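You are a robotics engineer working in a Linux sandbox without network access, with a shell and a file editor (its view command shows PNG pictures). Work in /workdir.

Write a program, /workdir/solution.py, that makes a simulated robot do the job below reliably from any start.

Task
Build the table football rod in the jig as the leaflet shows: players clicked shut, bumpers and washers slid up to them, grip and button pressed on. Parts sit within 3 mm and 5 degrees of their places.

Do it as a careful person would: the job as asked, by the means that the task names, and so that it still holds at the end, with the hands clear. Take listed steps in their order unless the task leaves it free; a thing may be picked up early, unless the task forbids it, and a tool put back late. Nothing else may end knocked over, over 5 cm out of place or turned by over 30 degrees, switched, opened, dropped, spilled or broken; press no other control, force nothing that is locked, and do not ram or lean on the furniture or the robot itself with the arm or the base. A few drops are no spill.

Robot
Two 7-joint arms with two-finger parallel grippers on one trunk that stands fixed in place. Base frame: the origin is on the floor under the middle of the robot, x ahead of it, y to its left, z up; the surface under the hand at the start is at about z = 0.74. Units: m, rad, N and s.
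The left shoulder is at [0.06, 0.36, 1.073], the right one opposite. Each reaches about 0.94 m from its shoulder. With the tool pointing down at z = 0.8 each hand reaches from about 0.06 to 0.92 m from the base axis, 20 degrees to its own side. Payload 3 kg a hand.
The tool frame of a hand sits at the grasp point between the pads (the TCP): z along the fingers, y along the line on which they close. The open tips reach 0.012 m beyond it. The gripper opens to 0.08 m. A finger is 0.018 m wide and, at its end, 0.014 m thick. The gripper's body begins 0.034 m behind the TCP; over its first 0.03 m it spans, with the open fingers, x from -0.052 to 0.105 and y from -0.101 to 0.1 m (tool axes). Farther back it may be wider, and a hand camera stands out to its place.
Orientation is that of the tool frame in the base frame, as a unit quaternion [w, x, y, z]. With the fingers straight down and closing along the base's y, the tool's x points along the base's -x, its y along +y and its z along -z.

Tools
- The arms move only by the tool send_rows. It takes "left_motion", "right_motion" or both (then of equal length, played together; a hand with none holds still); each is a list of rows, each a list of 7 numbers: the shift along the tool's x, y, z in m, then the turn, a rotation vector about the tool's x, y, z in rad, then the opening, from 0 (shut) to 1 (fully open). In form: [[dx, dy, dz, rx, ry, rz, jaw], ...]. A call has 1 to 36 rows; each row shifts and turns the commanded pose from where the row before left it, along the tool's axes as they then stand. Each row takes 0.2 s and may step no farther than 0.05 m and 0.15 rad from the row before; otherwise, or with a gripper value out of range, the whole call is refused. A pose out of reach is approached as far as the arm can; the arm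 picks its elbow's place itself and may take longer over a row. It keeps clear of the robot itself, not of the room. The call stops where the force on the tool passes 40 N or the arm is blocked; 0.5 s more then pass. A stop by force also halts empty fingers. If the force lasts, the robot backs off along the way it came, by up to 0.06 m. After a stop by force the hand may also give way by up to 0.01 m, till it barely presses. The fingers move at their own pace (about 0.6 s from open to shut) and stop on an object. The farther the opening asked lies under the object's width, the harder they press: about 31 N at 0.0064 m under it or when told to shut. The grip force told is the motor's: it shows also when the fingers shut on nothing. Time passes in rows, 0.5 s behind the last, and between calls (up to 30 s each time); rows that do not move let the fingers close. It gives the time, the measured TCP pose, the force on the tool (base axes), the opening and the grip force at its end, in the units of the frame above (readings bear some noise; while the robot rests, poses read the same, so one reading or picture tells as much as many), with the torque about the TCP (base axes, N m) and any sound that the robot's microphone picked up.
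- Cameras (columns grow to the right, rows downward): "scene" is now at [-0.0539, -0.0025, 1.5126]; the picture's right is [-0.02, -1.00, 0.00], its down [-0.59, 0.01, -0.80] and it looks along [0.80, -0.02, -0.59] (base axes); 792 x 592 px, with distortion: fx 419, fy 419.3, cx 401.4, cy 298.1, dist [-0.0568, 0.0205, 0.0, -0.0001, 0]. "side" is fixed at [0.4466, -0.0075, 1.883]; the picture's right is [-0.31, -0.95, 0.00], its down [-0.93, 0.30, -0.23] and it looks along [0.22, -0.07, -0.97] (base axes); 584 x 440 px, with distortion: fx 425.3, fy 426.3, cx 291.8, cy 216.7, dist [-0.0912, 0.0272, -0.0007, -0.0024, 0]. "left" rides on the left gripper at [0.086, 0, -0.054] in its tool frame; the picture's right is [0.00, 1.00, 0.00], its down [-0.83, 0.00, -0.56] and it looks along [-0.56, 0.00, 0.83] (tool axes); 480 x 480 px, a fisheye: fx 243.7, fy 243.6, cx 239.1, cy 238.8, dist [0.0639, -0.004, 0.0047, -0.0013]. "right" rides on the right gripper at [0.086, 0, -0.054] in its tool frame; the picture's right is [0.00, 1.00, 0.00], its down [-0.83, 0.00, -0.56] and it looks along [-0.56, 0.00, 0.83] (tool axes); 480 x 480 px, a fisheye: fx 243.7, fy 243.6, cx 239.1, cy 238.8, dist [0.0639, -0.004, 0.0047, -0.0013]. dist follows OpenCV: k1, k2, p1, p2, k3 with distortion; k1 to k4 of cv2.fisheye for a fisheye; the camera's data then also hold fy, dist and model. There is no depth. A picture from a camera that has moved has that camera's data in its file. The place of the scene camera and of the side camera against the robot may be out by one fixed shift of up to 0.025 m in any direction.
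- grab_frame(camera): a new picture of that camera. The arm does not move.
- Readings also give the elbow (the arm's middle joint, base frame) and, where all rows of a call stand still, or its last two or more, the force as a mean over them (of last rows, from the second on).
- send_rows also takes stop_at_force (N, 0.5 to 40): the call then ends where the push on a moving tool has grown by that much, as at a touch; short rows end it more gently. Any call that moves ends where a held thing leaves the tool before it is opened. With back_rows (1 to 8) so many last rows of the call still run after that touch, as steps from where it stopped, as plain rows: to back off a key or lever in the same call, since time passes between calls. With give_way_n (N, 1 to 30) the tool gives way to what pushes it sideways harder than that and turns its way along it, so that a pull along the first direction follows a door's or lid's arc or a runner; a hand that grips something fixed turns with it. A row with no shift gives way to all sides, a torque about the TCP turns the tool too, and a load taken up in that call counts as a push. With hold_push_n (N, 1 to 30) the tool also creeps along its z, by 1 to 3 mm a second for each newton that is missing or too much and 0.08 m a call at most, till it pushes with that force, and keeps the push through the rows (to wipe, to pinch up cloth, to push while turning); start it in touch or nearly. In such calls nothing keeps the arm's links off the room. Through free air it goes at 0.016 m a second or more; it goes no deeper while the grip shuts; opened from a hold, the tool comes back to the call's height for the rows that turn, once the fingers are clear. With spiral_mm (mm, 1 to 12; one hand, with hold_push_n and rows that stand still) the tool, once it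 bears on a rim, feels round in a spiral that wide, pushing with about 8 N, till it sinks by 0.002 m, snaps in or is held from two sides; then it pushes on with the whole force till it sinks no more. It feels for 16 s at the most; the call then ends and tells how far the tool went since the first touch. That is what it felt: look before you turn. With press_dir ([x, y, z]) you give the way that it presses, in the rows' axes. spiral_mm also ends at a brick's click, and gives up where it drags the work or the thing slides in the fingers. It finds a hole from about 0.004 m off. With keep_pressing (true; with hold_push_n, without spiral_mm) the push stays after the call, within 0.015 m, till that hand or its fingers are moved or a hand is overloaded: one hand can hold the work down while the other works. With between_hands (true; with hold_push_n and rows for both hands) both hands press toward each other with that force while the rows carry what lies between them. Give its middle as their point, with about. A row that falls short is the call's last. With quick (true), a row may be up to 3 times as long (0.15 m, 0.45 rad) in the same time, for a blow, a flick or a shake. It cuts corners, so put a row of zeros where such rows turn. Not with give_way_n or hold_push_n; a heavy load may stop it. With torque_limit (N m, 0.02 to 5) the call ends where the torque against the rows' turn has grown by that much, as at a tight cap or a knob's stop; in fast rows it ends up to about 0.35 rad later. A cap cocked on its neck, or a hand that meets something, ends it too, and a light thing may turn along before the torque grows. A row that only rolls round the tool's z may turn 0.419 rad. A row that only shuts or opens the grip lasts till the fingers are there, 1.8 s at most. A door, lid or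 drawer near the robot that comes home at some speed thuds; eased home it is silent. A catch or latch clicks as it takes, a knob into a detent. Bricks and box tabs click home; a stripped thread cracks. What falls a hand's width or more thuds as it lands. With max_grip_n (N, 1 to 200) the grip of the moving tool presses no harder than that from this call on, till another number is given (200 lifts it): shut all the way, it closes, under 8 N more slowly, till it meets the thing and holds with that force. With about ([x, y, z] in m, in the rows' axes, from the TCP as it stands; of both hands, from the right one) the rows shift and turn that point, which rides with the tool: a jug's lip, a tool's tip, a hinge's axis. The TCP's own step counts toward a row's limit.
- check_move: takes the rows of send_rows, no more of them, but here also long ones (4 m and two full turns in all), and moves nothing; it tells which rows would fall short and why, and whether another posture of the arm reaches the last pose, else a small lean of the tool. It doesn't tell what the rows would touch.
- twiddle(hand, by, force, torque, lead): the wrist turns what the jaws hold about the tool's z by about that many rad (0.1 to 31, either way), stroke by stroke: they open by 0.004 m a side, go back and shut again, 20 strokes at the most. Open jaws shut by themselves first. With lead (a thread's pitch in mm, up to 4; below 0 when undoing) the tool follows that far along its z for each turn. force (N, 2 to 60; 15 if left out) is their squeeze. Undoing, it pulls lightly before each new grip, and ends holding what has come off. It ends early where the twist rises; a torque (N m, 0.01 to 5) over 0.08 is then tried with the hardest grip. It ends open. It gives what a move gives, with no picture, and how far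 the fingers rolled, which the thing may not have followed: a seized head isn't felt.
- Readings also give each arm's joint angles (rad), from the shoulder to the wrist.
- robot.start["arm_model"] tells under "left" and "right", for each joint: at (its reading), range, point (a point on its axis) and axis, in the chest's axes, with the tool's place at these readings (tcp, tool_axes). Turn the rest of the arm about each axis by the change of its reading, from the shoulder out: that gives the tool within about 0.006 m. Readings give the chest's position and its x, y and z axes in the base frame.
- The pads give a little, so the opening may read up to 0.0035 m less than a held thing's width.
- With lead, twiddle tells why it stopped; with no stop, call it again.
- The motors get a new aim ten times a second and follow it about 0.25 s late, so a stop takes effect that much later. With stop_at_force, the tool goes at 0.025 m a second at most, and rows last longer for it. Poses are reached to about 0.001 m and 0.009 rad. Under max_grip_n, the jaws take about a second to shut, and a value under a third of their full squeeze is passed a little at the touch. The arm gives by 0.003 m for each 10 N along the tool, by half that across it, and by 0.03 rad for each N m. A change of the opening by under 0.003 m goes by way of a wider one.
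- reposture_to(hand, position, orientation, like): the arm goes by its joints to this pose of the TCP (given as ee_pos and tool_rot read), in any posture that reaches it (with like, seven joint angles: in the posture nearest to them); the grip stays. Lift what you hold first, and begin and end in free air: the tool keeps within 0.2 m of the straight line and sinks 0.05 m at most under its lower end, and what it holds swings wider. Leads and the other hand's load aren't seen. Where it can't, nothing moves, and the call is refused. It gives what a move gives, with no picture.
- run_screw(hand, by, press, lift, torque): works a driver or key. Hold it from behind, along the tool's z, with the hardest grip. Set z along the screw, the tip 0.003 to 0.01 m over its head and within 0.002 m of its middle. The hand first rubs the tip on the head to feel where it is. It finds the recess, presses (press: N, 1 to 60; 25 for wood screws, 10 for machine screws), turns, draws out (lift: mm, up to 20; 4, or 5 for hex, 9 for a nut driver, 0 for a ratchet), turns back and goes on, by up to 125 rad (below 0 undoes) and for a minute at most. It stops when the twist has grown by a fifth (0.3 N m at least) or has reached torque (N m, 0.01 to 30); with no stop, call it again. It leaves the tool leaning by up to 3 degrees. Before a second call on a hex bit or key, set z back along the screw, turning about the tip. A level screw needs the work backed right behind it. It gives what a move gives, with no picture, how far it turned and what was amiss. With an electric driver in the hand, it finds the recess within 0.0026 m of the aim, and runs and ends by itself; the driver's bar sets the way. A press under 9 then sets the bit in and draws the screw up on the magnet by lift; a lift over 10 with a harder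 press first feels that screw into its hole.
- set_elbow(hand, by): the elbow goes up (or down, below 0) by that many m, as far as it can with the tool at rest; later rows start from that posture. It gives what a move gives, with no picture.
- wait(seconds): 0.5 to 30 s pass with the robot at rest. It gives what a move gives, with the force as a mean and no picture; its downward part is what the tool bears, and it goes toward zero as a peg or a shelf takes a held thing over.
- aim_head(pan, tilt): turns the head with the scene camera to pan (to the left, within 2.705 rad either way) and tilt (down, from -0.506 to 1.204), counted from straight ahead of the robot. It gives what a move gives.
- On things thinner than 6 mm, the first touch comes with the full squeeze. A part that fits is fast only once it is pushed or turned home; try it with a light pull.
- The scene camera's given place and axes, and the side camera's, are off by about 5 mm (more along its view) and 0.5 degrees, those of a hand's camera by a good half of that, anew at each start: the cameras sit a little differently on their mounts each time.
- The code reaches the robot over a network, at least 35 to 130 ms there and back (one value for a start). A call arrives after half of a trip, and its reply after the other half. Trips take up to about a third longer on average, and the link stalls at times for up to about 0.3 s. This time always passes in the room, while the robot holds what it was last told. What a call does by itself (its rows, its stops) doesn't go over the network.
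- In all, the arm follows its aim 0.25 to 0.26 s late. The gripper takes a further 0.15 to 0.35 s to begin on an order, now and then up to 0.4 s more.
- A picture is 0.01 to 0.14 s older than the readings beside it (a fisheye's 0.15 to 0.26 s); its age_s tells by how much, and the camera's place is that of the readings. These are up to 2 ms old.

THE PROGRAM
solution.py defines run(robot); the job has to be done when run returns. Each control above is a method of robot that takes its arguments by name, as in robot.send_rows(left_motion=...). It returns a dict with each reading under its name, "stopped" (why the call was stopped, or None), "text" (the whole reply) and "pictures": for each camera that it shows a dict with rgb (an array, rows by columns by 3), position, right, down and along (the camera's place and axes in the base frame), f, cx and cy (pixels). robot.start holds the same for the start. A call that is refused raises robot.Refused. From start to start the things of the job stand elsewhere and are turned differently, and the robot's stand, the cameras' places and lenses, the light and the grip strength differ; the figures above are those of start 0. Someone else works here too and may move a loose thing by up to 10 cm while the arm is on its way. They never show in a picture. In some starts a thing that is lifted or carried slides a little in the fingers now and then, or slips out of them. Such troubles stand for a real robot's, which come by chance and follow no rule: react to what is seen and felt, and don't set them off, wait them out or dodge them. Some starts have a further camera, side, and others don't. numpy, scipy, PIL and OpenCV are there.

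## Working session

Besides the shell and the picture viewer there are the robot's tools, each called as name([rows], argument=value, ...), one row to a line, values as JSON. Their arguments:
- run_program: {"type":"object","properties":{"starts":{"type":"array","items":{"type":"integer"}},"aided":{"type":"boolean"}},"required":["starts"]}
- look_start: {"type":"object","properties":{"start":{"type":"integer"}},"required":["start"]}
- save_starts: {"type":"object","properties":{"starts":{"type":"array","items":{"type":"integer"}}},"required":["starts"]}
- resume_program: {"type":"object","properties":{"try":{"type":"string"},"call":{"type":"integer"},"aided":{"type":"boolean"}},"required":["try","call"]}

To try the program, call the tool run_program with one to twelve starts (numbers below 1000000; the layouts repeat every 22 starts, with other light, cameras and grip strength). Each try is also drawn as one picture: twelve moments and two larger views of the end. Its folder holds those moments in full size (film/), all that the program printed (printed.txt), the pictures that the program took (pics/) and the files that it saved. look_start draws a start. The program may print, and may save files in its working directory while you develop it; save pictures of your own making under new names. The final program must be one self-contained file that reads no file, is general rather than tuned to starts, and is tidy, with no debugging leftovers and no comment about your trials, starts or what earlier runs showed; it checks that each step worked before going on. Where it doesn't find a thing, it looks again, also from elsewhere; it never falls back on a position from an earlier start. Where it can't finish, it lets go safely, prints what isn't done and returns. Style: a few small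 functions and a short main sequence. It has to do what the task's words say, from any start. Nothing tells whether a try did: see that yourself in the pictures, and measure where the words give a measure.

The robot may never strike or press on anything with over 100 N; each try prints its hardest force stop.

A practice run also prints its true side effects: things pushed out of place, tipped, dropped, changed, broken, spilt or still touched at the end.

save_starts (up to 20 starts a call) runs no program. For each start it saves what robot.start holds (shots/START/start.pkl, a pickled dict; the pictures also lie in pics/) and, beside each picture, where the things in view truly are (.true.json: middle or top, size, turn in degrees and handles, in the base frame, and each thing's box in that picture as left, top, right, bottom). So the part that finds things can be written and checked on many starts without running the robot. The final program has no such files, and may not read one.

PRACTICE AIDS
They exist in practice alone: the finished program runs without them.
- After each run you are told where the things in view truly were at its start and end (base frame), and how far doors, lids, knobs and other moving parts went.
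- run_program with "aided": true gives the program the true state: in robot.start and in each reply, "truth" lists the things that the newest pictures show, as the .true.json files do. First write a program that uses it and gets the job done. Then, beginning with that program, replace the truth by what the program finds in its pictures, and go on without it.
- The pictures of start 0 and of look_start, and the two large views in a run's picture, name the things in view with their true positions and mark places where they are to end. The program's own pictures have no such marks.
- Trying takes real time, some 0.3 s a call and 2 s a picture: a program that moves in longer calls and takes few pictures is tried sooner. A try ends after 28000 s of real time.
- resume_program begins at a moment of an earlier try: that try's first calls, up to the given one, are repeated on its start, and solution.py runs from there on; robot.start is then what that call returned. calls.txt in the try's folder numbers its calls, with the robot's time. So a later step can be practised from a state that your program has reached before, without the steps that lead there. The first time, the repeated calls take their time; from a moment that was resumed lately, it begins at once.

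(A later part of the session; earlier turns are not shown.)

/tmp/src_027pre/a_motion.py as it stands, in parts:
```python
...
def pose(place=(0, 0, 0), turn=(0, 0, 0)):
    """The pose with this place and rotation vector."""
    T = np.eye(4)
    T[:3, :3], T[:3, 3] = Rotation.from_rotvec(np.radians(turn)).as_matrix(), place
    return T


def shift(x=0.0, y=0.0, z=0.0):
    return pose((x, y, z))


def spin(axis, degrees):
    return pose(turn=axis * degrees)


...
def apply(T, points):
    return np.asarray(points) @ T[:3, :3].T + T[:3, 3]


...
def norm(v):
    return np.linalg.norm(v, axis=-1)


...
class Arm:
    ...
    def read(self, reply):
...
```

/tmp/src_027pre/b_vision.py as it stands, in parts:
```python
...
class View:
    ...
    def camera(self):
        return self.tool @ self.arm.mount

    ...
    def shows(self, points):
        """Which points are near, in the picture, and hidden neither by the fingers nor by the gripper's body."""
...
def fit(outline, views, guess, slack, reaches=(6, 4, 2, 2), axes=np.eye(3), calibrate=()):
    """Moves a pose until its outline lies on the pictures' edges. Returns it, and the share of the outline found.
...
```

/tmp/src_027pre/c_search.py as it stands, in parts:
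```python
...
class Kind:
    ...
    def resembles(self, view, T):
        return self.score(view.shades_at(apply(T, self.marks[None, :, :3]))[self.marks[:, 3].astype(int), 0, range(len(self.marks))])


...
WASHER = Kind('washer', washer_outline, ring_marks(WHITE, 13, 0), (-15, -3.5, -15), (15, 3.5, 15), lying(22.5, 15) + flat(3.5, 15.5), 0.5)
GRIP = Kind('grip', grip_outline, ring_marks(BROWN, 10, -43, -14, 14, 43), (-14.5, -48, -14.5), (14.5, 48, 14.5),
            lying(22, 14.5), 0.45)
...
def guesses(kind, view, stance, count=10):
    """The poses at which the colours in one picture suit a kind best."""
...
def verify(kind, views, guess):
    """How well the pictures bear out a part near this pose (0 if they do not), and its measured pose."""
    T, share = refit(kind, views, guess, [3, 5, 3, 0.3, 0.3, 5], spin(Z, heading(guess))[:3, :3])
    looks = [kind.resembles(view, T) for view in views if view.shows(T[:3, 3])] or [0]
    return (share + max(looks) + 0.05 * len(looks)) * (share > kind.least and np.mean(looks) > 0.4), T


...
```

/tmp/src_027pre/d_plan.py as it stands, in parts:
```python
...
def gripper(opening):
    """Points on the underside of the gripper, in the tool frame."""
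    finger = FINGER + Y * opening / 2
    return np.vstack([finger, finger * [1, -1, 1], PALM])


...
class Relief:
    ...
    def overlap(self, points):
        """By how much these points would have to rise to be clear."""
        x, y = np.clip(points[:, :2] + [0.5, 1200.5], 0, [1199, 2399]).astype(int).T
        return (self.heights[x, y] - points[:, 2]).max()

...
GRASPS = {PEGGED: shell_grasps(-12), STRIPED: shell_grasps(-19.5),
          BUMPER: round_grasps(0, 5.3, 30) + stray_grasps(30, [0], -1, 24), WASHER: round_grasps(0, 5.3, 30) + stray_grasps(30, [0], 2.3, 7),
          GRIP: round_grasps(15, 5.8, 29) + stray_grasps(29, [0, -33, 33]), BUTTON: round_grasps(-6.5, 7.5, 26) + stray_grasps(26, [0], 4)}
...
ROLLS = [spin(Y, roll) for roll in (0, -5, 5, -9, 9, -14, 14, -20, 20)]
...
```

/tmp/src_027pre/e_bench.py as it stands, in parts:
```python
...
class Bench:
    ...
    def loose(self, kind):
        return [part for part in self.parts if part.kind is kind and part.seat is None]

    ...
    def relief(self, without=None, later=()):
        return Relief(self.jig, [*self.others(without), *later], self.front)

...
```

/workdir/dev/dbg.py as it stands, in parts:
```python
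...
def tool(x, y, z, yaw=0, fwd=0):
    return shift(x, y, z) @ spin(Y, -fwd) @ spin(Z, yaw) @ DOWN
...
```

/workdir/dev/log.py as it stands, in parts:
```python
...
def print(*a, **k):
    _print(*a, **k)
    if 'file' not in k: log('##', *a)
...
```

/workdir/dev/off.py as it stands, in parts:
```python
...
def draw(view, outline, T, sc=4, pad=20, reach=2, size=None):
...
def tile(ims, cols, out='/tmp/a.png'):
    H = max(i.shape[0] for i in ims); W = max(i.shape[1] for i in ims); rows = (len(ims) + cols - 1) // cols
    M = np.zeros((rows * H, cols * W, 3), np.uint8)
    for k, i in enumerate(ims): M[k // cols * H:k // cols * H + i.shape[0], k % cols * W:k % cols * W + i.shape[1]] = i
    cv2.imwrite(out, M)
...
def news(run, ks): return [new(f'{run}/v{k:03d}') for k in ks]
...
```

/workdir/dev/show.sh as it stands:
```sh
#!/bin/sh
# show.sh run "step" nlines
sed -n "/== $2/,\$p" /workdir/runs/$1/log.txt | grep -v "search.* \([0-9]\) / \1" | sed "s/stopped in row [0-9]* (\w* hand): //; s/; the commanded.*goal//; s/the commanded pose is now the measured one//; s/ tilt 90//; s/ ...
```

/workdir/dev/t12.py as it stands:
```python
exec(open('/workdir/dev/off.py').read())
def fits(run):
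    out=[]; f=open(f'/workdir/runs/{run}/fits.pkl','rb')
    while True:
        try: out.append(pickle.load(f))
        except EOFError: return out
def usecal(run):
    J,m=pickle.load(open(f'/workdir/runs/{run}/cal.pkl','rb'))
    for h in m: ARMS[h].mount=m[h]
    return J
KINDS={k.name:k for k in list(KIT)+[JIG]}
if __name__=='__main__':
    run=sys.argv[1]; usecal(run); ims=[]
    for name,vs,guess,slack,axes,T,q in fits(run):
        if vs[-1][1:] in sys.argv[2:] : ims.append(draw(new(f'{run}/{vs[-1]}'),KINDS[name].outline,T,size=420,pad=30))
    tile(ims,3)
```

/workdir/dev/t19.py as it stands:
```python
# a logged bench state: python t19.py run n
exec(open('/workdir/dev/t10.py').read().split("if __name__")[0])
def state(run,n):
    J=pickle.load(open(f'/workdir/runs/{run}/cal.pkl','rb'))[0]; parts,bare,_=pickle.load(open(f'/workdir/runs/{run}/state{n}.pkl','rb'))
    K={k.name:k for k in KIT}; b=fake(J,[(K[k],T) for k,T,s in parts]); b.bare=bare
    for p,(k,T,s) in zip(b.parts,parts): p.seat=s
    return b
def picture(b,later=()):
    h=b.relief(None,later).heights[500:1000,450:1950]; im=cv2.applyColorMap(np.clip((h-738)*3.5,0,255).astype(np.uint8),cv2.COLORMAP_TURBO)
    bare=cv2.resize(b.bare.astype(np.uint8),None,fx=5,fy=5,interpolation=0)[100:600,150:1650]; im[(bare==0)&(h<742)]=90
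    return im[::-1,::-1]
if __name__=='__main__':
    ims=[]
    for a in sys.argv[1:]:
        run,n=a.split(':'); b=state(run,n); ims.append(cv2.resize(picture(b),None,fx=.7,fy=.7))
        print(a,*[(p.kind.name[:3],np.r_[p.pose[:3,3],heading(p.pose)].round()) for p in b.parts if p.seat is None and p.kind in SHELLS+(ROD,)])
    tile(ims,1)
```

```bash
cd /workdir; cat /tmp/t20.txt | tail -5; for r in 027_start1 027_start9; do sh dev/show.sh $r "right bumper" 42 200; echo; done
```

```text
24 2 ok R4 | l6 R1 | l7 L3 | rD0 r6 | rod | R0 | R2 | R6 | 5
33 11 ok R0 | l5 R1 | L3 | rD0 r7 | rod | R0 | R0 | R4 | 5
42 20 ok R0 | l5 R1 | L3 | rD0 r6 | rod | R0 | R0 | r13 R4 | 6
43 21 ok R0 | l5 R1 | L3 | rD0 r6 | rod | R0 | R0 | R4 | 5
44 of 44 mean s 7.40707418051633
== right bumper (call 261, real 582s) [-17 16 -3 107 1 56 -20] [32 54 -10 69 5 48 23]
 fit bumper [v054] q0.87 [638.9 -263.9 761.7] d [-0. 1.1 -0.8 0. -0. -0.4] err [-0.1 1.1 -1.3] 
 fit bumper [v054, v055] q0.85 [638.7 -264.1 761.9] d [-0.2 0.4 -0.5 0. -0. -0.1] err [-0.3 0.9 -1.1] 
 hop right last cost 0.2 open 46 [638. -265. 768. 0. -5. 0. 90.] -> [810. -480. 798. 0. 0. -0. 90.]
 creep c271 r [-0. -0. -25.] False off [0.7 -0.2 -0.1] w46.0 F [-0.5 -0.5 0.2]
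## inject drop bumper row 6 of 13 [778.1 -533.8 819.5]
## right bumper: injected drop
 state0
 fit bumper [v064] q1.00 [749.9 -448.1 754.2] d [0.1 0.2 -1. -0. 0. 0.3] err [-0.1 0.9 -0.8] 
 fit bumper [v064, v065] q1.00 [749.9 -448.3 754.3] d [-0. -0.1 0.1 -0. -0. -0.1] err [-0.1 0.7 -0.7] 
 hop right last cost 0.8 open 46 [749. -448. 760. 0. -9. 0. 90.] -> [810. -480. 798. 0. 0. -0. 90.]
 creep c300 r [-0. -0. -25.] False off [1.3 -0.3 0.6] w46.2 F [0.4 0. 0.5]
 fit bumper [v066] q0.69 [779.7 -532.7 792.7] d [-0.4 0.2 0. 0. 0. 0.3] err [-0.3 0.3 -0.3] 
 creep c318 r [-0. 44. 0.] False off [-0. -0.8 0.4] w28.6 F [0. 0.4 -0.3]
 thread True [-0.1 39.2 0.4] of 40.0
 creep c324 r [-0. -0. -25.] False off [-0.5 0.4 0.5] w31.6 F [0.4 -0.8 -0.1]
 creep c334 r [-0. 151.8 0. ] False off [-1. 1.2 -0.2] w19.3 F [0.2 -0.1 0.3]
 creep c337 r [-0. 8. 0.] False off [0.7 0.7 1.7] w19.3 F [-1.3 0.3 -1.1]
 fit bumper [v067, v068] q0.80 [810.3 -328.6 791.8] d [-0. 0.2 -0.5 -0. 0. -0.6] err [0.3 0.4 -0.2] 
== left bumper (call 346, real 804s) [-8 53 14 71 -14 58 -83] [-3 17 -18 108 6 56 -23]
 fit bumper [v069] q0.88 [638.7 3.9 760.4] d [0. -1.4 -2.1 -0. -0. 0.3] err [-0.3 -1.1 -2.6] 
 fit bumper [v069, v070] q0.88 [638.7 4.4 761.8] d [0.1 -1.1 -0.6 -0.1 0. -0.1] err [-0.3 -0.6 -1.2] 
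 hop left last cost 1.0 open 46 [638. 5. 768. 0. -5. 0. -90.] -> [810. 150. 798. 0. -5. 0. -90.]
 creep c356 l [-0. -0. -25.] False off [-0.2 -0.5 -0.5] w46.3 F [-0.5 0.3 0.2]
 fit bumper [v071] q0.67 [777.4 203.2 793.4] d [-0.1 0.2 0.1 0. 0. 0. ] err [0.4 0.2 -0.6] 
 creep c373 l [0. -44. -0.] False off [-0.7 0.4 -0.6] w28.7 F [0.2 -0.8 0.7]
 thread True [0.7 39.6 -0.5] of 40.0
 creep c379 l [-0. -0. -25.] False off [0.5 1.2 -1.1] w32.0 F [-1.1 -0.2 -0.7]
 creep c386 l [0. -81.4 -0. ] False off [0.8 -0.4 1.6] w19.9 F [-0.7 -0.3 0.7]
 creep c389 l [0. -8. -0.] False off [-1.3 0.3 -0.5] w19.9 F [0.3 -0.6 0.4]
 fit bumper [v072, v073] q0.69 [810.1 70.5 792.5] d [-0.1 1.2 0.2 -0. 0. -1.2] err [0.1 0.5 0.5] 
 creep c401 l [-0. -0. -25.] False off [0.8 0.3 0.5] w31.8 F [-0.5 -0.2 -0.6]
 creep c404 l [0. -1.2 -0. ] False off [-0.5 0.6 0.6] w19.7 F [-0.3 0.5 -0.1]
 creep c407 l [0. -8. -0.] False off [0. -0.1 -1.7] w19.7 F [0.7 0. 0.6]
 fit bumper [v074, v075] q0.72 [810. 70. 792.3] d [-0.2 0.7 -0. -0. 0. -0.6] err [-0. 1. 0.3] 
== right washer (call 416, real 932s) [-16 17 -3 107 0 56 -19] [16 56 7 66 -12 50 -64]
 fit washer [v076] q0.88 [641.8 -316. 763. ] d [0.3 -0.4 0.5 0.2 -0. -0.4] err [-0.2 -0. -0. ] 
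 fit washer [v076, v077] q0.87 [641.5 -315.9 762.8] d [-0.3 -0.2 0.3 0.3 -0. -0.9] err [-0.5 0.1 -0.2] 
 hop right last cost 0.2 open 46 [641. -316. 768. 0. -5. 0. 90.] -> [810. -488. 798. 0. 0. -0. 90.]
 creep c426 r [-0. -0. -25.] False off [-0.1 -0.5 -0.3] w45.5 F [0.1 -0.7 -0.3]
 fit washer [v078] q0.49 [779.8 -527.9 794.8] d [0.2 0.2 1.4 0. -0. 0.1] err [-0.2 0.1 -0.2] 
 creep c439 r [-0. 27. 0.] False off [0.1 -0.4 0.3] w28.6 F [0.1 0.7 0. ]

== right bumper (call 286, real 630s) [4 18 -25 107 10 57 -25] [20 49 -14 75 13 58 4]
 fit bumper [v057] q0.88 [638.3 -63.2 760.9] d [-0.5 1.7 -2.3 0. -0. -0. ] err [-0.7 1.8 -2.1] 
 fit bumper [v057, v058] q0.87 [638.4 -63.9 762.2] d [0.1 0.8 -0.9 0.1 -0. 0. ] err [-0.6 1.1 -0.8] 
 hop right last cost 0.2 open 46 [638. -65. 768. -0. -5. 0. 90.] -> [810. -280. 798. -0. 0. 0. 90.]
 creep c296 r [-0. -0. -25.] False off [0.6 0.9 1.2] w46.2 F [0.2 -0.8 -1. ]
## inject drop bumper row 1 of 13 [688. -166.4 819.6]
## right bumper: injected drop
 state0
 fit bumper [v067] q0.87 [640.9 -63.2 761.2] d [-0.2 1.6 -2. 0. -0. -1.1] err [-0.1 1.8 -1.8] 
 fit bumper [v067, v068] q0.86 [641.1 -63.8 762.2] d [0.3 0.9 -0.9 0.1 -0. -1.3] err [0.1 1.2 -0.8] 
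 hop right last cost 0.2 open 46 [641. -65. 768. -0. -5. 0. 90.] -> [810. -280. 798. -0. 0. 0. 90.]
 creep c326 r [-0. -0. -25.] False off [0.2 -0.6 -0.2] w46.0 F [0.2 -0.6 0.3]
 fit bumper [v069] q0.75 [780.7 -331.4 790.6] d [0.2 0.2 -0. -0. 0.1 0. ] err [-0.3 0.6 0.6] 
 creep c344 r [0. 44. -0.] False off [0.4 0.1 0.2] w28.5 F [0. 0.4 -0.3]
 thread True [0.4 40.1 0.2] of 40.0
 creep c350 r [-0. -0. -25.] False off [0.2 -0.2 -0.1] w32.1 F [1. -0.8 0.5]
 creep c360 r [0. 150.9 -0. ] False off [0.6 0.5 0.8] w20.2 F [0.5 -0.8 -0.1]
 creep c364 r [0. 8. -0.] False off [0.4 0. 0.7] w20.2 F [0. -0.5 0.2]
 fit bumper [v070, v071] q0.85 [810.1 -128.4 792.1] d [0.2 0.7 -0.9 -0. -0. 0. ] err [0.1 0.6 0.1] 
== left bumper (call 374, real 833s) [14 56 3 65 -5 54 -72] [1 18 -22 107 8 57 -24]
 fit bumper [v072] q0.88 [638.7 206.3 761.6] d [0.3 1.4 -1.5 0. -0. -0.2] err [-0.3 1.3 -1.4] 
 fit bumper [v072, v073] q0.87 [638.5 205.7 762.5] d [-0.1 0.4 -0.6 0.1 0. 0.2] err [-0.5 0.7 -0.5] 
 hop left last cost 0.2 open 46 [638. 205. 768. -0. -5. 0. 90.] -> [810. 350. 798. -0. 0. 0. -90.]
 creep c384 l [-0. -0. -25.] False off [-1.3 -0.3 0.3] w46.2 F [-1.1 -0.5 -0.2]
 fit bumper [v074] q0.65 [778.9 403.9 793.8] d [0. 0.1 1.3 0. 0.1 -0. ] err [-0.1 -0.1 0.8] 
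 creep c403 l [-0. -44. 0.] False off [-0.4 0.2 -0.2] w28.5 F [-0.2 0.5 -0.4]
 thread True [0.4 39.8 -0.2] of 40.0
 creep c409 l [-0. -0. -25.] False off [0.8 -0.5 0.1] w31.6 F [0.7 -0.1 -0.6]
 creep c416 l [-0. -81.2 0. ] False off [0.3 -0.7 0.1] w20.0 F [-0.2 0.2 0.1]
 creep c419 l [-0. -8. 0.] False off [0.5 1. -1.1] w20.0 F [0.2 0.9 0.9]
 fit bumper [v075, v076] q0.67 [809.5 271. 793.3] d [-0.4 2.1 0.3 -0.1 0. -0.2] err [-0.5 2. 1.3] 
 creep c431 l [-0. -0. -25.] False off [-0.6 0.1 -1.2] w31.5 F [-0.6 0.4 -0.3]
 creep c434 l [-0. -2.1 0. ] False off [0.8 0. 0.3] w19.6 F [0. 0.4 0.2]
 creep c437 l [-0. -8. 0.] False off [-0.3 0.8 -0.9] w19.6 F [-0.3 0.7 0.1]
 fit bumper [v077, v078] q0.69 [809.7 269.2 793. ] d [-0.2 0.4 0.1 -0. 0. -0.7] err [-0.3 0.2 1. ] 
== right washer (call 447, real 967s) [-2 18 -18 107 7 56 -23] [-5 52 14 73 -13 57 -79]
 fit washer [v079] q0.78 [641.1 -116.1 763.7] d [-0. -0.2 0.6 0.2 -0. -0.3] err [0.1 -0.1 0.7] 
 fit washer [v079, v080] q0.81 [641.1 -116.2 764. ] d [-0. -0.5 0.9 0.3 -0. -0.5] err [0.1 -0.2 1. ] 
 hop right last cost 0.2 open 46 [641. -115. 768. -0. -5. 0. 90.] -> [810. -289. 798. -0. 0. 0. 90.]
 creep c457 r [-0. -0. -25.] False off [0.1 0.3 -0.1] w46.4 F [-0.8 0.6 -0.1]
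 fit washer [v081] q0.50 [781.4 -322.1 790.8] d [0.1 0.3 0.4 -0. 0.2 0. ] err [-0.6 0.9 -0.2] 
 creep c470 r [0. 27. -0.] False off [-0.1 0.4 -0.7] w28.2 F [-0.1 -1. -0.7]
```

View /workdir/runs/027_start14/film.png

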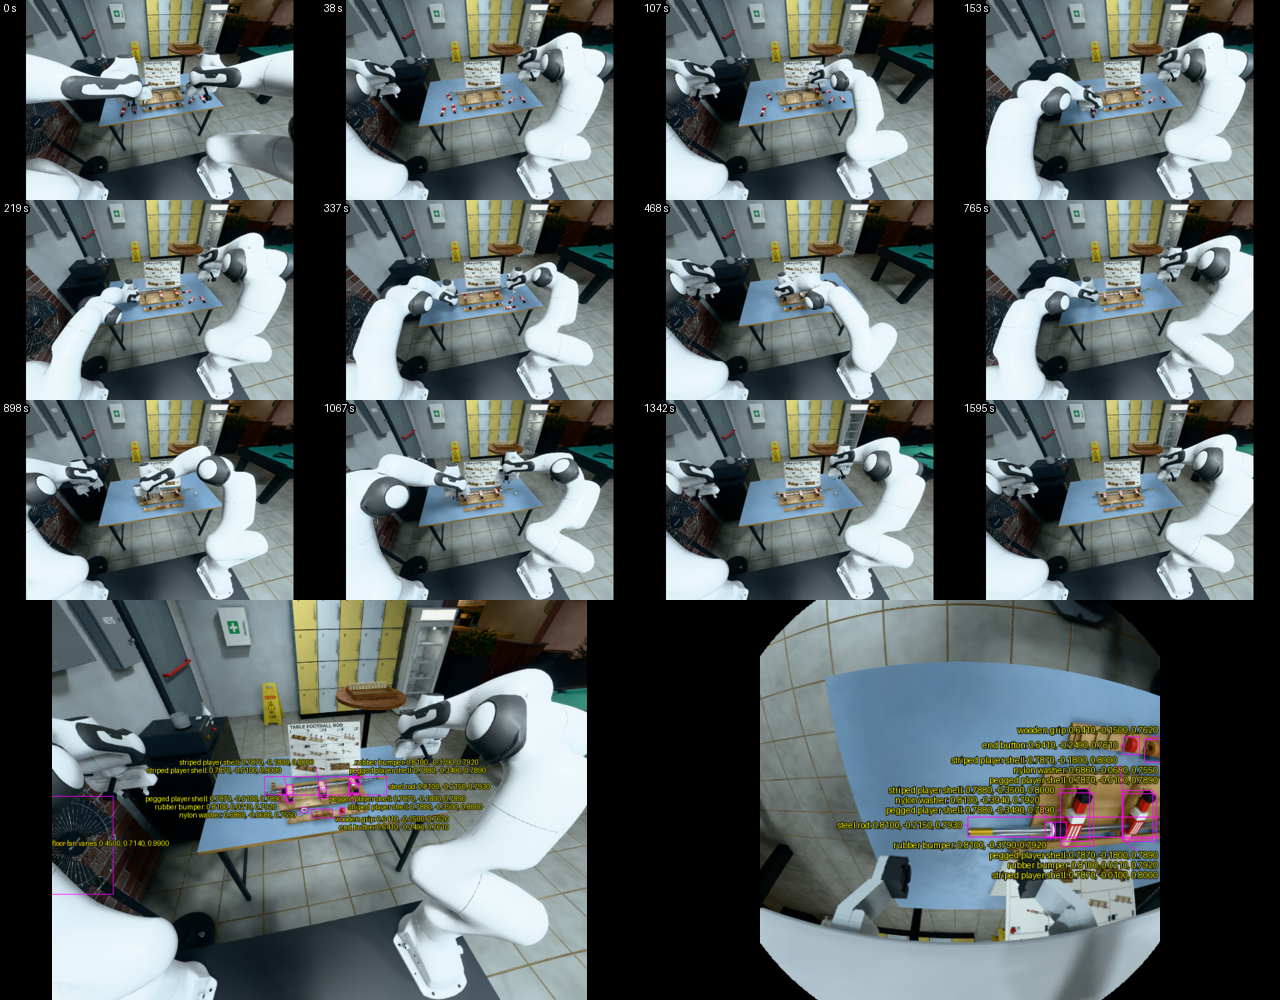

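```bash
cd /workdir && sh dev/show.sh 027_start14 "right bumper" 200 170 | grep -v creep | head -70; echo; sh dev/show.sh 027_start6 "right washer" 200 170 | grep -v creep | head -12; cat dev/t21.py dev/t13.py; cat dev/sum.py
```

```text
== right bumper (call 285, real 630s) [26 57 0 64 -7 49 31] [-5 18 -15 106 5 57 -22]
 fit bumper [v057] q0.88 [638.5 -314.4 762. ] d [-0.2 0.7 -0.4 0. 0. 0. ] err [-0.5 0.6 -1. ] 
 fit bumper [v057, v058] q0.87 [638.5 -314.5 762.2] d [0. 0.1 -0.1 0. -0. -0.1] err [-0.5 0.5 -0.8] 
 hop right last cost 0.5 open 46 [638. -315. 768. 0. -5. 0. 90.] -> [810. -530. 798. -0. -5. 0. 90.]
## inject drop bumper row 9 of 13 [779. -581.5 794.7]
## right bumper: injected drop
 state0
 fit bumper [v067] q0.87 [638.7 -44.2 762.1] d [0.3 0.2 -0.3 0. -0. -0. ] err [-0.3 0.8 -0.9] 
 fit bumper [v067, v068] q0.86 [638.5 -44.3 762.2] d [-0.1 0.1 -0.1 0.1 -0. -0.1] err [-0.5 0.7 -0.8] 
 hop right last cost 0.5 open 46 [638. -44. 768. 0. -5. 0. 90.] -> [810. -530. 798. -0. -5. 0. 90.]
 fit bumper [v069] q0.75 [782. -581.4 796.1] d [0.1 0.2 1.1 -0. 0.1 0. ] err [0. -0.4 0.1] 
 thread True [0.4 39.7 0.3] of 40.0
 fit bumper [v070, v071] q0.85 [810.4 -379.1 791.9] d [0.3 -0.3 -0.4 -0. 0. -0.4] err [-0.6 -0.1 -0.1] 
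== left bumper (call 371, real 860s) [-17 53 21 72 -20 58 -84] [-10 17 -10 106 3 57 -21]
 fit bumper [v072] q1.00 [790.5 -614.6 751.3] d [0.4 -0.1 -0.1 -0. 0. -0. ] err [0.5 0.4 -0.7] tilt 180
 fit bumper [v072, v073] q1.00 [790.3 -614.7 751.7] d [-0.3 -0.1 0.4 -0.1 -0. -0. ] err [0.3 0.3 -0.3] tilt 180
 hop right via cost 23.9 open 46 [788. -615. 766. -0. -12. 0. 0.] -> [570. -160. 757. -0. -78. 0. 180.]
 fit bumper [v074] q0.83 [584.5 -161. 788.9] d [0.1 0.1 -0.2 -0. -0.1 -0. ] err [0.5 -0. -0.1] 
 c391 t689 r [570. -159.5 757. ] w28.9 F [0.3 0.7 0.1] {stop_a: 5} STOP 
 c392 t690 r [569.8 -159.5 757. ] w28.9 F [0.1 0.5 0.6] {stop_a: 5} STOP 
 gap 0.1
 fit bumper [v075] q1.00 [583.5 -153.1 753.5] d [-1. 6.4 -1.4 0. -0.1 -0.1] err [-0.5 -0.1 -1.5] 
 fit bumper [v075, v076] q1.00 [583.8 -153. 753.8] d [0.2 0.1 0.2 0. -0.1 0.1] err [-0.2 -0. -1.2] 
 hop left last cost 1.0 open 46 [584. -153. 759. -0. -0. 0. -180.] -> [809. 100. 797. -0. -9. 0. -90.]
 fit bumper [v077] q0.67 [779.9 152.8 794.9] d [-0.4 0. 2.2 -0. -0. -0. ] err [-0.1 -0.2 -0.1] 
 thread True [-0.6 40.7 -0.2] of 40.0
 fit bumper [v078, v079] q0.77 [810.4 19.1 792.3] d [0.3 -0.1 0.1 -0.1 0. -0.2] err [0.4 0.1 0.3] 
== right washer (call 449, real 1037s) [-56 21 41 107 -16 57 -8] [22 56 2 69 -16 37 -55]
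 fit washer [v080] q0.85 [641.4 -365.6 762.5] d [-1.8 -1. 0.1 0.1 -0. -0.4] err [-0.6 0.4 -0.5] 
 fit washer [v080, v081] q0.86 [641.5 -365.8 762.8] d [0.1 -0.2 0.4 0.2 -0. -0.6] err [-0.5 0.2 -0.2] 
 hop right last cost 0.5 open 46 [641. -365. 768. 0. -5. 0. 90.] -> [810. -538. 798. -0. -5. 0. 90.]
## inject drop washer row 6 of 12 [776.4 -573. 799.1]
## right washer: injected drop
 state1
 fit washer [v086] q0.87 [763.4 -528.1 754. ] d [6.3 0.8 -8.3 0.1 -0. 4.8] err [0.4 0.9 -1. ] 
 fit washer [v086, v087] q0.84 [763.3 -528.5 754.5] d [-0.1 -0.4 0.5 0.1 -0. 0.6] err [0.3 0.5 -0.5] 
 hop right via cost 13.3 open 23 [763. -529. 767. 0. 0. -0. -0.] -> [755. -560. 767. -0. -0. 0. -45.]
 fit washer [v088] q0.39 [756.4 -560. 780.8] d [0.1 0.1 -5.2 -0. -0. -0. ] err [0.4 -0. -5.2] 
 c494 t868 r [755.5 -560.6 766.1] w7.0 F [0. 0.5 0.7] {stop_a: 5} STOP 
 gap -0.4
 fit washer [v089] q0.25 [763.7 -563.2 754.4] d [8. -2.4 -0.1 0. -0. -3.6] err [-3.3 8.8 -0.6] 
## right washer: the washer is not where it was
 state2
 search washer v090 8 1 / 2 [641. 6. 763. 1.]
 fit washer [v102] q0.88 [641.8 5.5 763.1] d [0.3 -0.4 0.8 0.1 0. 0.5] err [0.8 -0.5 0.1] 
 fit washer [v102, v103] q0.81 [641.6 5.6 763.2] d [-0.2 -0.5 0.8 0.2 0. 0.5] err [0.6 -0.4 0.2] 
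 hop right last cost 0.5 open 46 [641. 6. 768. 0. -5. 0. 90.] -> [810. -538. 798. -0. -5. 0. 90.]
 fit washer [v104] q0.64 [780.1 -571. 793.7] d [0.2 0.2 0.1 -0. 0.1 0.1] err [0.1 0. -0.3] 
 thread True [-0.4 22.6 0.1] of 23.0
 fit washer [v105, v106] q0.70 [809.9 -394.5 792.2] d [-0.3 -0.2 -0.1 -0. -0. 0.5] err [-0.1 -0.5 0.2] 
== left washer (call 573, real 1385s) [-30 60 41 70 -40 64 -76] [-8 17 -12 107 5 56 -22]
 fit washer [v107] q0.37 [931.1 -446.8 760.4] d [1.6 1.8 -1.9 0. -0. 1.3] err [121.1 -52.8 -31.6] 
## left washer: the washer is not where it was
 state3
 search washer v108 8 0 / 1
 fit washer [v120] q0.37 [931.3 -447.6 758.1] d [1.3 -0.4 2.6 0. 0. -0.7] err [121.3 -53.6 -33.9] 
## left washer: the washer is not where it was
 state4
 search washer v121 8 0 / 1
 fit washer [v133] q0.53 [937. -446.6 757.2] d [7.7 1.3 -0.1 -0. 0. -1.8] err [127. -52.6 -34.8] 
 fit washer [v133, v134] q0.44 [940.2 -446.5 761.6] d [3.2 0.1 4.4 0. -0. -0. ] err [130.2 -52.5 -30.4] 
## left washer: the washer is not where it was
 state5
 search washer v135 8 0 / 1
 fit washer [v147] q0.42 [935.8 -447.5 753.2] d [5. 1.3 -1. 0. -0. 5.3] err [125.8 -53.5 -38.8] 
## left washer: the washer is not where it was
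 state6
 search washer v148 8 0 / 1
 fit washer [v160] q0.35 [929.2 -447.4 748.7] d [-1.6 -0.2 -5.2 -0. -0. 1.5] err [119.2 -53.4 -43.3] 
## left washer: the washer is not where it was

== right washer (call 374, real 779s) [-16 17 -3 107 1 56 -19] [17 57 6 65 -10 50 -65]
 fit washer [v063] q0.80 [641.7 -315.4 763.1] d [4.6 2.6 0.1 0.3 0. 0.1] err [0.7 0.6 0.1] 
 fit washer [v063, v064] q0.88 [641.6 -315. 762.3] d [-0.1 0.3 -0.7 0.1 -0. -0.7] err [0.6 1. -0.7] 
 hop right last cost 0.2 open 46 [641. -316. 768. -0. -5. 0. 90.] -> [810. -489. 798. -0. 0. 0. 90.]
## inject drop washer row 0 of 12 [681.4 -373.6 813.2]
 c390 t619 r [681.4 -374.2 813.4] w0.0 F [0. -0.7 0.4] {} thud
## right washer: injected drop
 state0
 search washer v065 8 1 / 2 [641. 56. 763. -178.]
 search washer v065 12 1 / 2 [642. 56. 763. -180.]
 fit washer [v077] q0.84 [641.5 56.4 762.9] d [-0.2 0.4 -0.1 0.1 0. 0.2] err [0.5 0.4 -0.1] 
 fit washer [v077, v078] q0.86 [641.5 56.5 762.7] d [-0. 0.1 -0.3 0.1 0. -0.2] err [0.5 0.5 -0.3] 
# offline search + planning for the dropped round parts of a run's last survey
exec(open("/workdir/dev/t19.py").read().rsplit("if __name__",1)[0])
from multiprocessing import Pool
import re
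def one(run):
    L=open(f'/workdir/runs/{run}/log.txt').read(); k,c=map(int,re.findall(r'search pegged v(\d+) (\d+)',L)[-1]); out=[]
    J,m=pickle.load(open(f'/workdir/runs/{run}/cal.pkl','rb'))
    for h in m: ARMS[h].mount=m[h]
    b=fake(J,[]); b.views=news(run,range(k,k+c)); t=time.time(); cache=f'/tmp/stock_{run}.pkl'; K={k.name:k for k in KIT}
    try: P,b.bare,b.front=pickle.load(open(cache,'rb')); b.parts=[Part(K[k],T) for k,T in P]
    except FileNotFoundError: b.take_stock(); pickle.dump(([(p.kind.name,p.pose) for p in b.parts],b.bare,b.front),open(cache,'wb'))
    pass; out.append(f'{run} {c} views {len(b.parts)} parts front {b.front} {time.time()-t:.0f}s')
    for p in b.parts:
        if p.kind in SHELLS: p.seat=p.pose=b.jig@shift(0,170*(b.parts.index(p)%3-1),6.5)
        if p.kind is ROD: p.seat=p.pose=rod_seat(b)
    for what,f,*a in leaflet(b)[8:14]:
        kind,seat,lead=a; path=[seat@shift(y=-lead),seat@shift(y=30-lead)]; t=time.time(); s=''
        try:
            p=handiest(b,kind,path); s=f'{p.pose[:3,3].round()} axis {(p.pose[:3,1]*10).round()} '
            for _ in range(4):
                h,last=route(b,p,path); s+=desc(h,last)+('' if last else f' lean {norm(h.arm.split(h.start@h.grasp.tool)[3:6]):.0f}>{norm(h.arm.split(h.end@h.grasp.tool)[3:6]):.0f} w{h.grasp.width}')+' '; p.pose=h.end
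                if last: break
            p.seat=p.pose=seat
        except Trouble as e: s+=str(e)
        out.append(f'  {what} {s} {time.time()-t:.0f}s')
    return '\n'.join(out)
with Pool(2) as P: print(*P.map(one,sys.argv[1:],1),sep='\n')
# re-run logged fits offline: python t13.py kind run...
exec(open('/workdir/dev/t12.py').read().split("if __name__")[0])
def err(kind,T,view):
    c=apply(T,(kind.low+kind.high)/2); m=[t for t in view.truth or [] if kind.name.split()[0] in t['name']]
    if not m: return np.full(3,np.nan)
    m=min(m,key=lambda t:norm(np.array(t['centre'])*1000-c)); e=c-np.array(m['centre'])*1000; e[2]+=2.5*(kind is PEGGED); return e
def cases(word,runs):
    for run in runs:
        J=usecal(run)
        for name,vs,guess,slack,axes,T,q in fits(run):
            if word in name:
                yield run,KINDS[name],[new(f'{run}/{v}') for v in vs],guess,slack,axes,T,q,('hand' if slack[1]==0.5 else 'seat' if guess[2,3]>783 else 'table')
if __name__=='__main__':
    ims=[]
    for run,kind,vs,guess,slack,axes,T0,q0,ctx in cases(sys.argv[1],sys.argv[2:]):
        T,q=refit(kind,vs,guess,slack,axes)
        print(vs[-1].name[-12:],ctx,len(vs),f'{q0:.2f} -> {q:.2f}',err(kind,T0,vs[-1]).round(1),err(kind,T,vs[-1]).round(1))
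        ims.append(draw(vs[-1],kind.outline,T,size=260,pad=15))
    tile(ims[:24],6)
# short summary of runs: python sum.py 020
import sys,glob,re,pickle,numpy as np
for d in sorted(glob.glob(f'/workdir/runs/{sys.argv[1]}_*')):
    L=open(d+'/log.txt').read().split('\n'); out=[]; step=''; lifted=False
    for l in L:
        if l.startswith('=='): step=l[3:].split(' (')[0]; real=l.split('real ')[1].split(')')[0]
        if l.startswith('  hop'): lifted=True
        m=re.match(r"  fit (\w+) \['v\d+'\] q(\S+) .*? d \[(.*?)\]",l)
        if m and lifted:
            d6=np.array(m[3].split(),float); lifted=False
            if abs(d6[:3]).max()>2.2 or abs(d6[4])>3.6: out.append(f'{step}: SLID {d6[[0,2,4]]} q{m[2]}')
        if l.startswith('   c') and ('thud' in l or 'left the tool' in l): out.append(f'{step}: DROP {l.split()[0]}')
        if l.startswith('   c') and 'pop' in l: out.append(f'{step}: POP {l.split()[0]}')
        if 'spiral' in l: out.append(f'{step}: spiral')
        if l.startswith('  thread False') or 'unwound' in l: out.append(f'{step}: {l.strip()[:14]}')
        if '40 N' in l and l.startswith('   c'): out.append(f'{step}: 40N {l.split()[0]}')
    print(d[14:],real,'|',' | '.join(out))
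```

```bash
cd /workdir && for r in 014 015 016 017 018 019 020 021 022 025 027; do python3 dev/sum.py $r 2>/dev/null | grep -E "SLID|DROP" | cut -c1-260; done; cat dev/t12.py dev/t19.py
```

```text
016_start7 538s | left pegged shell: spiral | rod: SLID [ 3.1 -3.  -0. ] q0.96
017_start1 1502s | right striped shell: SLID [ 0.3  0.5 -0.5] q0.59 | right bumper: spiral | right bumper: spiral | left bumper: spiral | left bumper: spiral | right washer: SLID [-1.6 -0.8  0.2] q0.37 | right washer: SLID [-3.2 -1.4  0.1] q0.35
017_start7 1916s | right striped shell: 40N c190 | middle striped shell: spiral | right bumper: spiral | right bumper: spiral | left bumper: spiral | right washer: SLID [-2.6  0.8  3.4] q0.42
018_start2 657s | middle pegged shell: SLID [-0.1 -0.1 -5.2] q0.82 | room for the rod: SLID [-0.8  4.6 -5.6] q0.71 | middle striped shell: spiral | left striped shell: spiral
018_start9 102s | right pegged shell: SLID [-3.9 -0.7  0.3] q1.00 | right pegged shell: SLID [ 0.8 -0.3  0.5] q1.00 | right pegged shell: SLID [ 3.3 -0.   0.9] q1.00 | right pegged shell: SLID [ 2.8 -0.4  1. ] q1.00 | right pegged shell: SLID [-4.6 -0.6 -0.7] 
019_start0 1062s | left striped shell: SLID [-0.6  2.9 -4.4] q0.67 | right bumper: spiral | right bumper: spiral | left bumper: SLID [-0.3 -3.1  0.8] q0.69 | right washer: SLID [-2.3  0.6  2.8] q0.46
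019_start14 881s | right striped shell: SLID [-0.3  6.1 -3.8] q0.64 | right bumper: spiral
019_start2 1281s | room for the rod: SLID [ 3.5 -0.3 -0.3] q1.00 | middle striped shell: SLID [0.1 2.6 3.3] q0.78 | right bumper: spiral | right bumper: spiral | left bumper: spiral | left bumper: spiral | button: 40N c440 | button: spiral
020_start0 1337s | right bumper: spiral | right bumper: spiral | left washer: SLID [ 1.1 -3.1  3.7] q0.53 | button: SLID [ 2.2 -3.1  0.9] q0.57
020_start14 1520s | middle striped shell: spiral | right bumper: spiral | left bumper: spiral | right washer: 40N c413 | right washer: spiral | left washer: spiral | button: SLID [ 0.1 -2.5  0.3] q0.59
020_start4 1409s | left striped shell: SLID [ 8.8 -0.2  3.7] q0.41 | right bumper: spiral | right bumper: spiral | right washer: SLID [-1.8  4.4  3.3] q0.47 | left washer: SLID [0.2 3.6 2.6] q0.39 | left washer: spiral | button: spiral | button: spiral | butto
020_start5 1408s | right bumper: spiral | right bumper: spiral | left bumper: spiral | right washer: 40N c412 | right washer: SLID [ 0.3 -2.4  5.1] q0.43 | left washer: spiral | button: spiral | button: spiral | button: spiral
020_start6 1024s | rod: SLID [ 2.5 -2.1  0.9] q0.96 | right bumper: spiral | right bumper: spiral | right washer: SLID [-0.7 -1.8  4.1] q0.64 | button: spiral | button: spiral | button: spiral
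020_start9 1537s | middle pegged shell: spiral | right bumper: spiral | left bumper: spiral | button: SLID [ 1.6 -2.9 -0. ] q0.52 | button: spiral | button: spiral | button: spiral
022_start4 1994s | middle striped shell: SLID [-0.9  2.3 -3.5] q0.63
022_start5 1226s | middle pegged shell: SLID [ 3.5 -2.   0.1] q0.61
025_start29 2456s | middle pegged shell: SLID [-0.1  1.  -7.5] q0.79 | left pegged shell: SLID [-0.2  1.  -4. ] q0.75 | left striped shell: 40N c370 | left striped shell: 40N c469
025_start33 1698s | room for the rod: SLID [ 2.1 -1.   0.1] q0.97
025_start37 1787s | right washer: SLID [0.1 2.7 0.1] q0.47 | left washer: SLID [0.4 2.6 0.1] q0.78
025_start38 1840s | right striped shell: SLID [-6.7  2.6 -2.1] q0.41 | right striped shell: spiral | left striped shell: spiral
025_start39 1774s | middle pegged shell: SLID [ 4.2 -2.5  0.8] q0.64 | middle pegged shell: spiral
025_start40 783s | left pegged shell: DROP c157
025_start41 1651s | right pegged shell: SLID [-0.   0.9 -4.7] q0.92
027_start14 2269s | right pegged shell: SLID [ 0.1 -0.5 -4.6] q0.78 | right washer: SLID [ 6.3 -8.3 -0. ] q0.87 | right washer: SLID [ 0.1 -5.2 -0. ] q0.39
027_start6 1920s | left striped shell: spiral | right washer: DROP c390
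exec(open('/workdir/dev/off.py').read())
def fits(run):
    out=[]; f=open(f'/workdir/runs/{run}/fits.pkl','rb')
    while True:
        try: out.append(pickle.load(f))
        except EOFError: return out
def usecal(run):
    J,m=pickle.load(open(f'/workdir/runs/{run}/cal.pkl','rb'))
    for h in m: ARMS[h].mount=m[h]
    return J
KINDS={k.name:k for k in list(KIT)+[JIG]}
if __name__=='__main__':
    run=sys.argv[1]; usecal(run); ims=[]
    for name,vs,guess,slack,axes,T,q in fits(run):
        if vs[-1][1:] in sys.argv[2:] : ims.append(draw(new(f'{run}/{vs[-1]}'),KINDS[name].outline,T,size=420,pad=30))
    tile(ims,3)
# a logged bench state: python t19.py run n
exec(open('/workdir/dev/t10.py').read().split("if __name__")[0])
def state(run,n):
    J=pickle.load(open(f'/workdir/runs/{run}/cal.pkl','rb'))[0]; parts,bare,_=pickle.load(open(f'/workdir/runs/{run}/state{n}.pkl','rb'))
    K={k.name:k for k in KIT}; b=fake(J,[(K[k],T) for k,T,s in parts]); b.bare=bare
    for p,(k,T,s) in zip(b.parts,parts): p.seat=s
    return b
def picture(b,later=()):
    h=b.relief(None,later).heights[500:1000,450:1950]; im=cv2.applyColorMap(np.clip((h-738)*3.5,0,255).astype(np.uint8),cv2.COLORMAP_TURBO)
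    bare=cv2.resize(b.bare.astype(np.uint8),None,fx=5,fy=5,interpolation=0)[100:600,150:1650]; im[(bare==0)&(h<742)]=90
    return im[::-1,::-1]
if __name__=='__main__':
    ims=[]
    for a in sys.argv[1:]:
        run,n=a.split(':'); b=state(run,n); ims.append(cv2.resize(picture(b),None,fx=.7,fy=.7))
        print(a,*[(p.kind.name[:3],np.r_[p.pose[:3,3],heading(p.pose)].round()) for p in b.parts if p.seat is None and p.kind in SHELLS+(ROD,)])
    tile(ims,1)
```

```bash
cd /workdir && cat dev/off.py; cat > dev/t22.py <<'EOF'
exec(open("/workdir/dev/t19.py").read().rsplit("if __name__",1)[0])
for run,n in (('027_start1',2),('027_start9',2)):
    b=state(run,n); b.front=530
    p=b.loose(GRIP)[0]; print(p.pose.round(2))
    rel=b.relief(p)
    for g in GRASPS[GRIP]:
        if g.cost<7.1 or g.cost==8: print(g.cost,g.tool[:3,3].round(1),g.opening,[round(float(rel.overlap(apply(p.pose@r@g.tool,gripper(g.opening)))),1) for r in ROLLS[:5]])
EOF
python3 dev/t22.py
```

```text
# offline helpers
import sys, pickle, glob, numpy as np, cv2
np.set_printoptions(precision=2, suppress=True, linewidth=170)
for f in sorted(glob.glob('/workdir/src/[a-f]_*.py')): exec(compile(open(f).read(), f, 'exec'))
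class FakeArm(Arm):
    def __init__(self, name):
        self.name, self.mount, self.robot, self.load = name, CAMERA, self, None
        self.side = 1 if name == 'left' else -1; self.shoulder = np.array([60, 360 * self.side, 1073.])
    def grab_frame(self, camera): return {'pictures': {camera: self.pic}}
ARMS = {h: FakeArm(h) for h in ('left', 'right')}
def mkview(pic, rd, h):
    a = ARMS[h]; a.pic = pic; w, x, y, z = rd[h + '_tool_rot']
    a.pose = pose(1000 * np.array(rd[h + '_ee_pos']), np.degrees(Rotation.from_quat([x, y, z, w]).as_rotvec())); a.width = rd[h + '_width'] * 1000
    v = View(a); v.truth = pic.get('truth'); return v
def old(f, h):
    p = pickle.load(open('/workdir/runs/' + f + '.pkl', 'rb')); v = mkview(p, p, h); v.name = f; return v
def olds(pat, h): return [old(f[14:-4], h) for f in sorted(glob.glob('/workdir/runs/' + pat + '.pkl'))]
def vec(T): return np.r_[T[:3, 3], turn_of(T)]
def draw(view, outline, T, sc=4, pad=20, reach=2, size=None):
    P, uv, n, c = view.edges(outline, T)
    if not len(P): return np.zeros((10, 10, 3), np.uint8)
    m, ok = view.misses(uv, n, c, reach)
    lo = np.maximum(uv.min(0) - pad, 0).astype(int); hi = np.minimum(uv.max(0) + pad, 479).astype(int)
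    if size: sc = size / max(hi - lo)
    im = cv2.resize(view.rgb[lo[1]:hi[1], lo[0]:hi[0], ::-1].astype(np.uint8), None, fx=sc, fy=sc, interpolation=cv2.INTER_CUBIC)
    for u, k, o in zip(uv, m, ok):
        cv2.circle(im, tuple(((u - lo + .5) * sc - .5).round().astype(int)), 1, (0, 255, 0) if o and abs(k) < 1 else (0, 255, 255) if o else (255, 0, 255), -1)
    cv2.putText(im, getattr(view, 'name', '')[-14:], (2, 12), 0, 0.45, (255, 255, 255), 1)
    return im
def tile(ims, cols, out='/tmp/a.png'):
    H = max(i.shape[0] for i in ims); W = max(i.shape[1] for i in ims); rows = (len(ims) + cols - 1) // cols
    M = np.zeros((rows * H, cols * W, 3), np.uint8)
    for k, i in enumerate(ims): M[k // cols * H:k // cols * H + i.shape[0], k % cols * W:k % cols * W + i.shape[1]] = i
    cv2.imwrite(out, M)
def cal0():
    for a in ARMS.values(): a.mount = CAMERA
    vs = olds('007_start0/rn?', 'right') + olds('007_start0/ln?', 'left')
    return fit(jig_outline, vs, shift(810, -130, 793), [10, 10, 10, .02, .02, 2], (12, 9, 6, 4, 3, 2, 2, 2), calibrate=list(ARMS.values()))[0]
def new(f):
    p = pickle.load(open('/workdir/runs/' + f + '.pkl', 'rb')); p['rgb'] = cv2.imdecode(p['rgb'], 1)
    v = mkview(p, p, p['hand']); v.name = f; v.mount0 = p['mount']; return v
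def news(run, ks): return [new(f'{run}/v{k:03d}') for k in ks]
def at_height(T, z): return raised(T, z - T[2, 3])
def truth_of(views):
    out = {}
    for v in views:
        for t in v.truth or []: out[(t['name'], tuple(np.round(t['centre'], 2)))] = t
    return list(out.values())
def shell_pose(t):
    return at_height(shift(*np.array(t['centre']) * 1000) @ spin(Z, t['yaw'] + 90) @ shift(22.5), 746.8)
def shot(n):
    import json
    s = pickle.load(open(f'/workdir/shots/{n}/start.pkl', 'rb')); vs = []
    for h in 'right', 'left':
        p = s['pictures'][h]; v = mkview(p, s, h); v.name = f'shot{n}{h}'
        v.truth = [t for f in glob.glob(f'/workdir/shots/{n}/pics/*.true.json') for t in json.load(open(f))['things']]; vs.append(v)
    return vs
DBG=False
def loadcal(s):
    J, m = pickle.load(open(f'/tmp/cal{s}.pkl', 'rb'))
    for h in m: ARMS[h].mount = m[h]
    return J
[[   1.     -0.09   -0.    691.83]
 [   0.09    1.      0.   -166.12]
 [  -0.     -0.      1.    752.63]
 [   0.      0.      0.      1.  ]]
0.0 [ 0.  15.   5.8] 46 [59.5, 56.6, 62.7, 54.2, 65.3]
1.4 [ 0.  14.3  5.8] 46 [59.3, 56.3, 62.5, 53.9, 65.0]
1.4 [ 0.  15.7  5.8] 46 [60.7, 57.7, 63.9, 55.3, 66.4]
2.0 [ 0.  15.   5.8] 46 [59.5, 56.6, 62.7, 54.2, 65.3]
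3.4 [ 0.  14.3  5.8] 46 [59.3, 56.3, 62.5, 53.9, 65.0]
3.4 [ 0.  15.7  5.8] 46 [60.7, 57.7, 63.9, 55.3, 66.4]
6.0 [-0. -0.  9.] 45 [11.3, 8.2, 20.4, 5.0, 27.8]
7.0 [0. 0. 9.] 45 [11.3, 8.2, 20.4, 5.0, 27.8]
8.0 [-0. -0.  9.] 37 [11.3, 8.2, 20.4, 5.0, 27.8]
6.0 [ -0. -33.   9.] 45 [14.7, 21.5, 14.3, 21.0, 21.8]
7.0 [  0. -33.   9.] 45 [14.7, 21.5, 14.3, 21.0, 21.8]
8.0 [ -0. -33.   9.] 37 [2.3, 7.9, 14.3, 13.9, 21.8]
6.0 [-0. 33.  9.] 45 [56.4, 53.5, 59.5, 51.1, 62.0]
7.0 [ 0. 33.  9.] 45 [56.4, 53.5, 59.5, 51.1, 62.0]
8.0 [-0. 33.  9.] 37 [52.9, 50.0, 55.8, 47.7, 58.2]
[[  1.     0.    -0.   690.5 ]
 [ -0.     1.    -0.01 -50.12]
 [ -0.     0.01   1.   753.76]
 [  0.     0.     0.     1.  ]]
0.0 [ 0.  15.   5.8] 46 [5.1, 4.3, 8.3, 6.8, 11.3]
1.4 [ 0.  14.3  5.8] 46 [14.1, 10.8, 17.7, 8.3, 20.8]
1.4 [ 0.  15.7  5.8] 46 [6.1, 5.3, 9.3, 7.8, 11.8]
2.0 [ 0.  15.   5.8] 46 [5.1, 4.3, 8.3, 6.8, 11.2]
3.4 [ 0.  14.3  5.8] 46 [11.3, 8.0, 15.0, 7.9, 18.1]
3.4 [ 0.  15.7  5.8] 46 [16.6, 13.2, 20.2, 10.8, 23.3]
6.0 [-0. -0.  9.] 45 [2.1, 1.1, 11.2, 3.7, 18.7]
7.0 [0. 0. 9.] 45 [2.1, 1.1, 11.2, 3.7, 18.7]
8.0 [-0. -0.  9.] 37 [2.1, 0.8, 11.2, 3.0, 18.7]
6.0 [ -0. -33.   9.] 45 [56.2, 53.3, 59.3, 51.0, 61.8]
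7.0 [  0. -33.   9.] 45 [56.2, 53.3, 59.3, 51.0, 61.8]
8.0 [ -0. -33.   9.] 37 [56.2, 53.3, 55.7, 51.1, 58.0]
6.0 [-0. 33.  9.] 45 [24.3, 27.5, 21.2, 30.0, 18.6]
7.0 [ 0. 33.  9.] 45 [24.3, 27.5, 21.2, 30.0, 18.6]
8.0 [-0. 33.  9.] 37 [14.1, 17.2, 7.5, 19.7, 8.2]
```

```bash
cd /workdir && cat > dev/t23.py <<'EOF'
exec(open("/workdir/dev/t12.py").read().rsplit("if __name__",1)[0])
run='027_start14'; J=usecal(run); vs=news(run,range(108,120))
T=shift(686,-68,755.3)@spin(Z,-90)
ims=[]
for v in vs:
    if v.shows(T[:3,3]):
        print(v.name,v.camera[:3,3],round(WASHER.resembles(v,T),2),round(fit(washer_outline,[v],T,[3,3,1,.1,.1,5])[1],2),[[g[:3,3].round() for g in guesses(WASHER,v,shift(z=740.3+z)) if norm(g[:2,3]-T[:2,3])<15] for z in (22.5,15)])
        ims.append(draw(v,washer_outline,T,size=300,pad=25))
print(verify(WASHER,vs[:8],T)[0],verify(WASHER,vs,T)[0])
T2=shift(931,-447,760)
for v in vs[:4]+news(run,[107]):
    if v.shows(T2[:3,3]): ims.append(draw(v,washer_outline,T2,size=300,pad=40))
tile(ims,4)
EOF
python3 dev/t23.py
```

```text
027_start14/v108 [ 828.44 -142.78 1006.3 ] 0.0 0.12 [[], []]
027_start14/v111 [532.59  42.75 990.52] 0.0 0.11 [[], []]
027_start14/v112 [530.68 -41.02 984.45] 0.0 0.23 [[], []]
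027_start14/v114 [ 531.58 -332.97  984.35] 0.0 0.11 [[], []]
027_start14/v115 [ 827.86  149.53 1012.15] 0.0 0.19 [[], []]
027_start14/v116 [ 612.87 -171.68 1055.23] 0.0 0.0 [[], []]
027_start14/v119 [ 613.55  172.46 1057.05] 0.0 0.0 [[], []]
0.0 0.0
```

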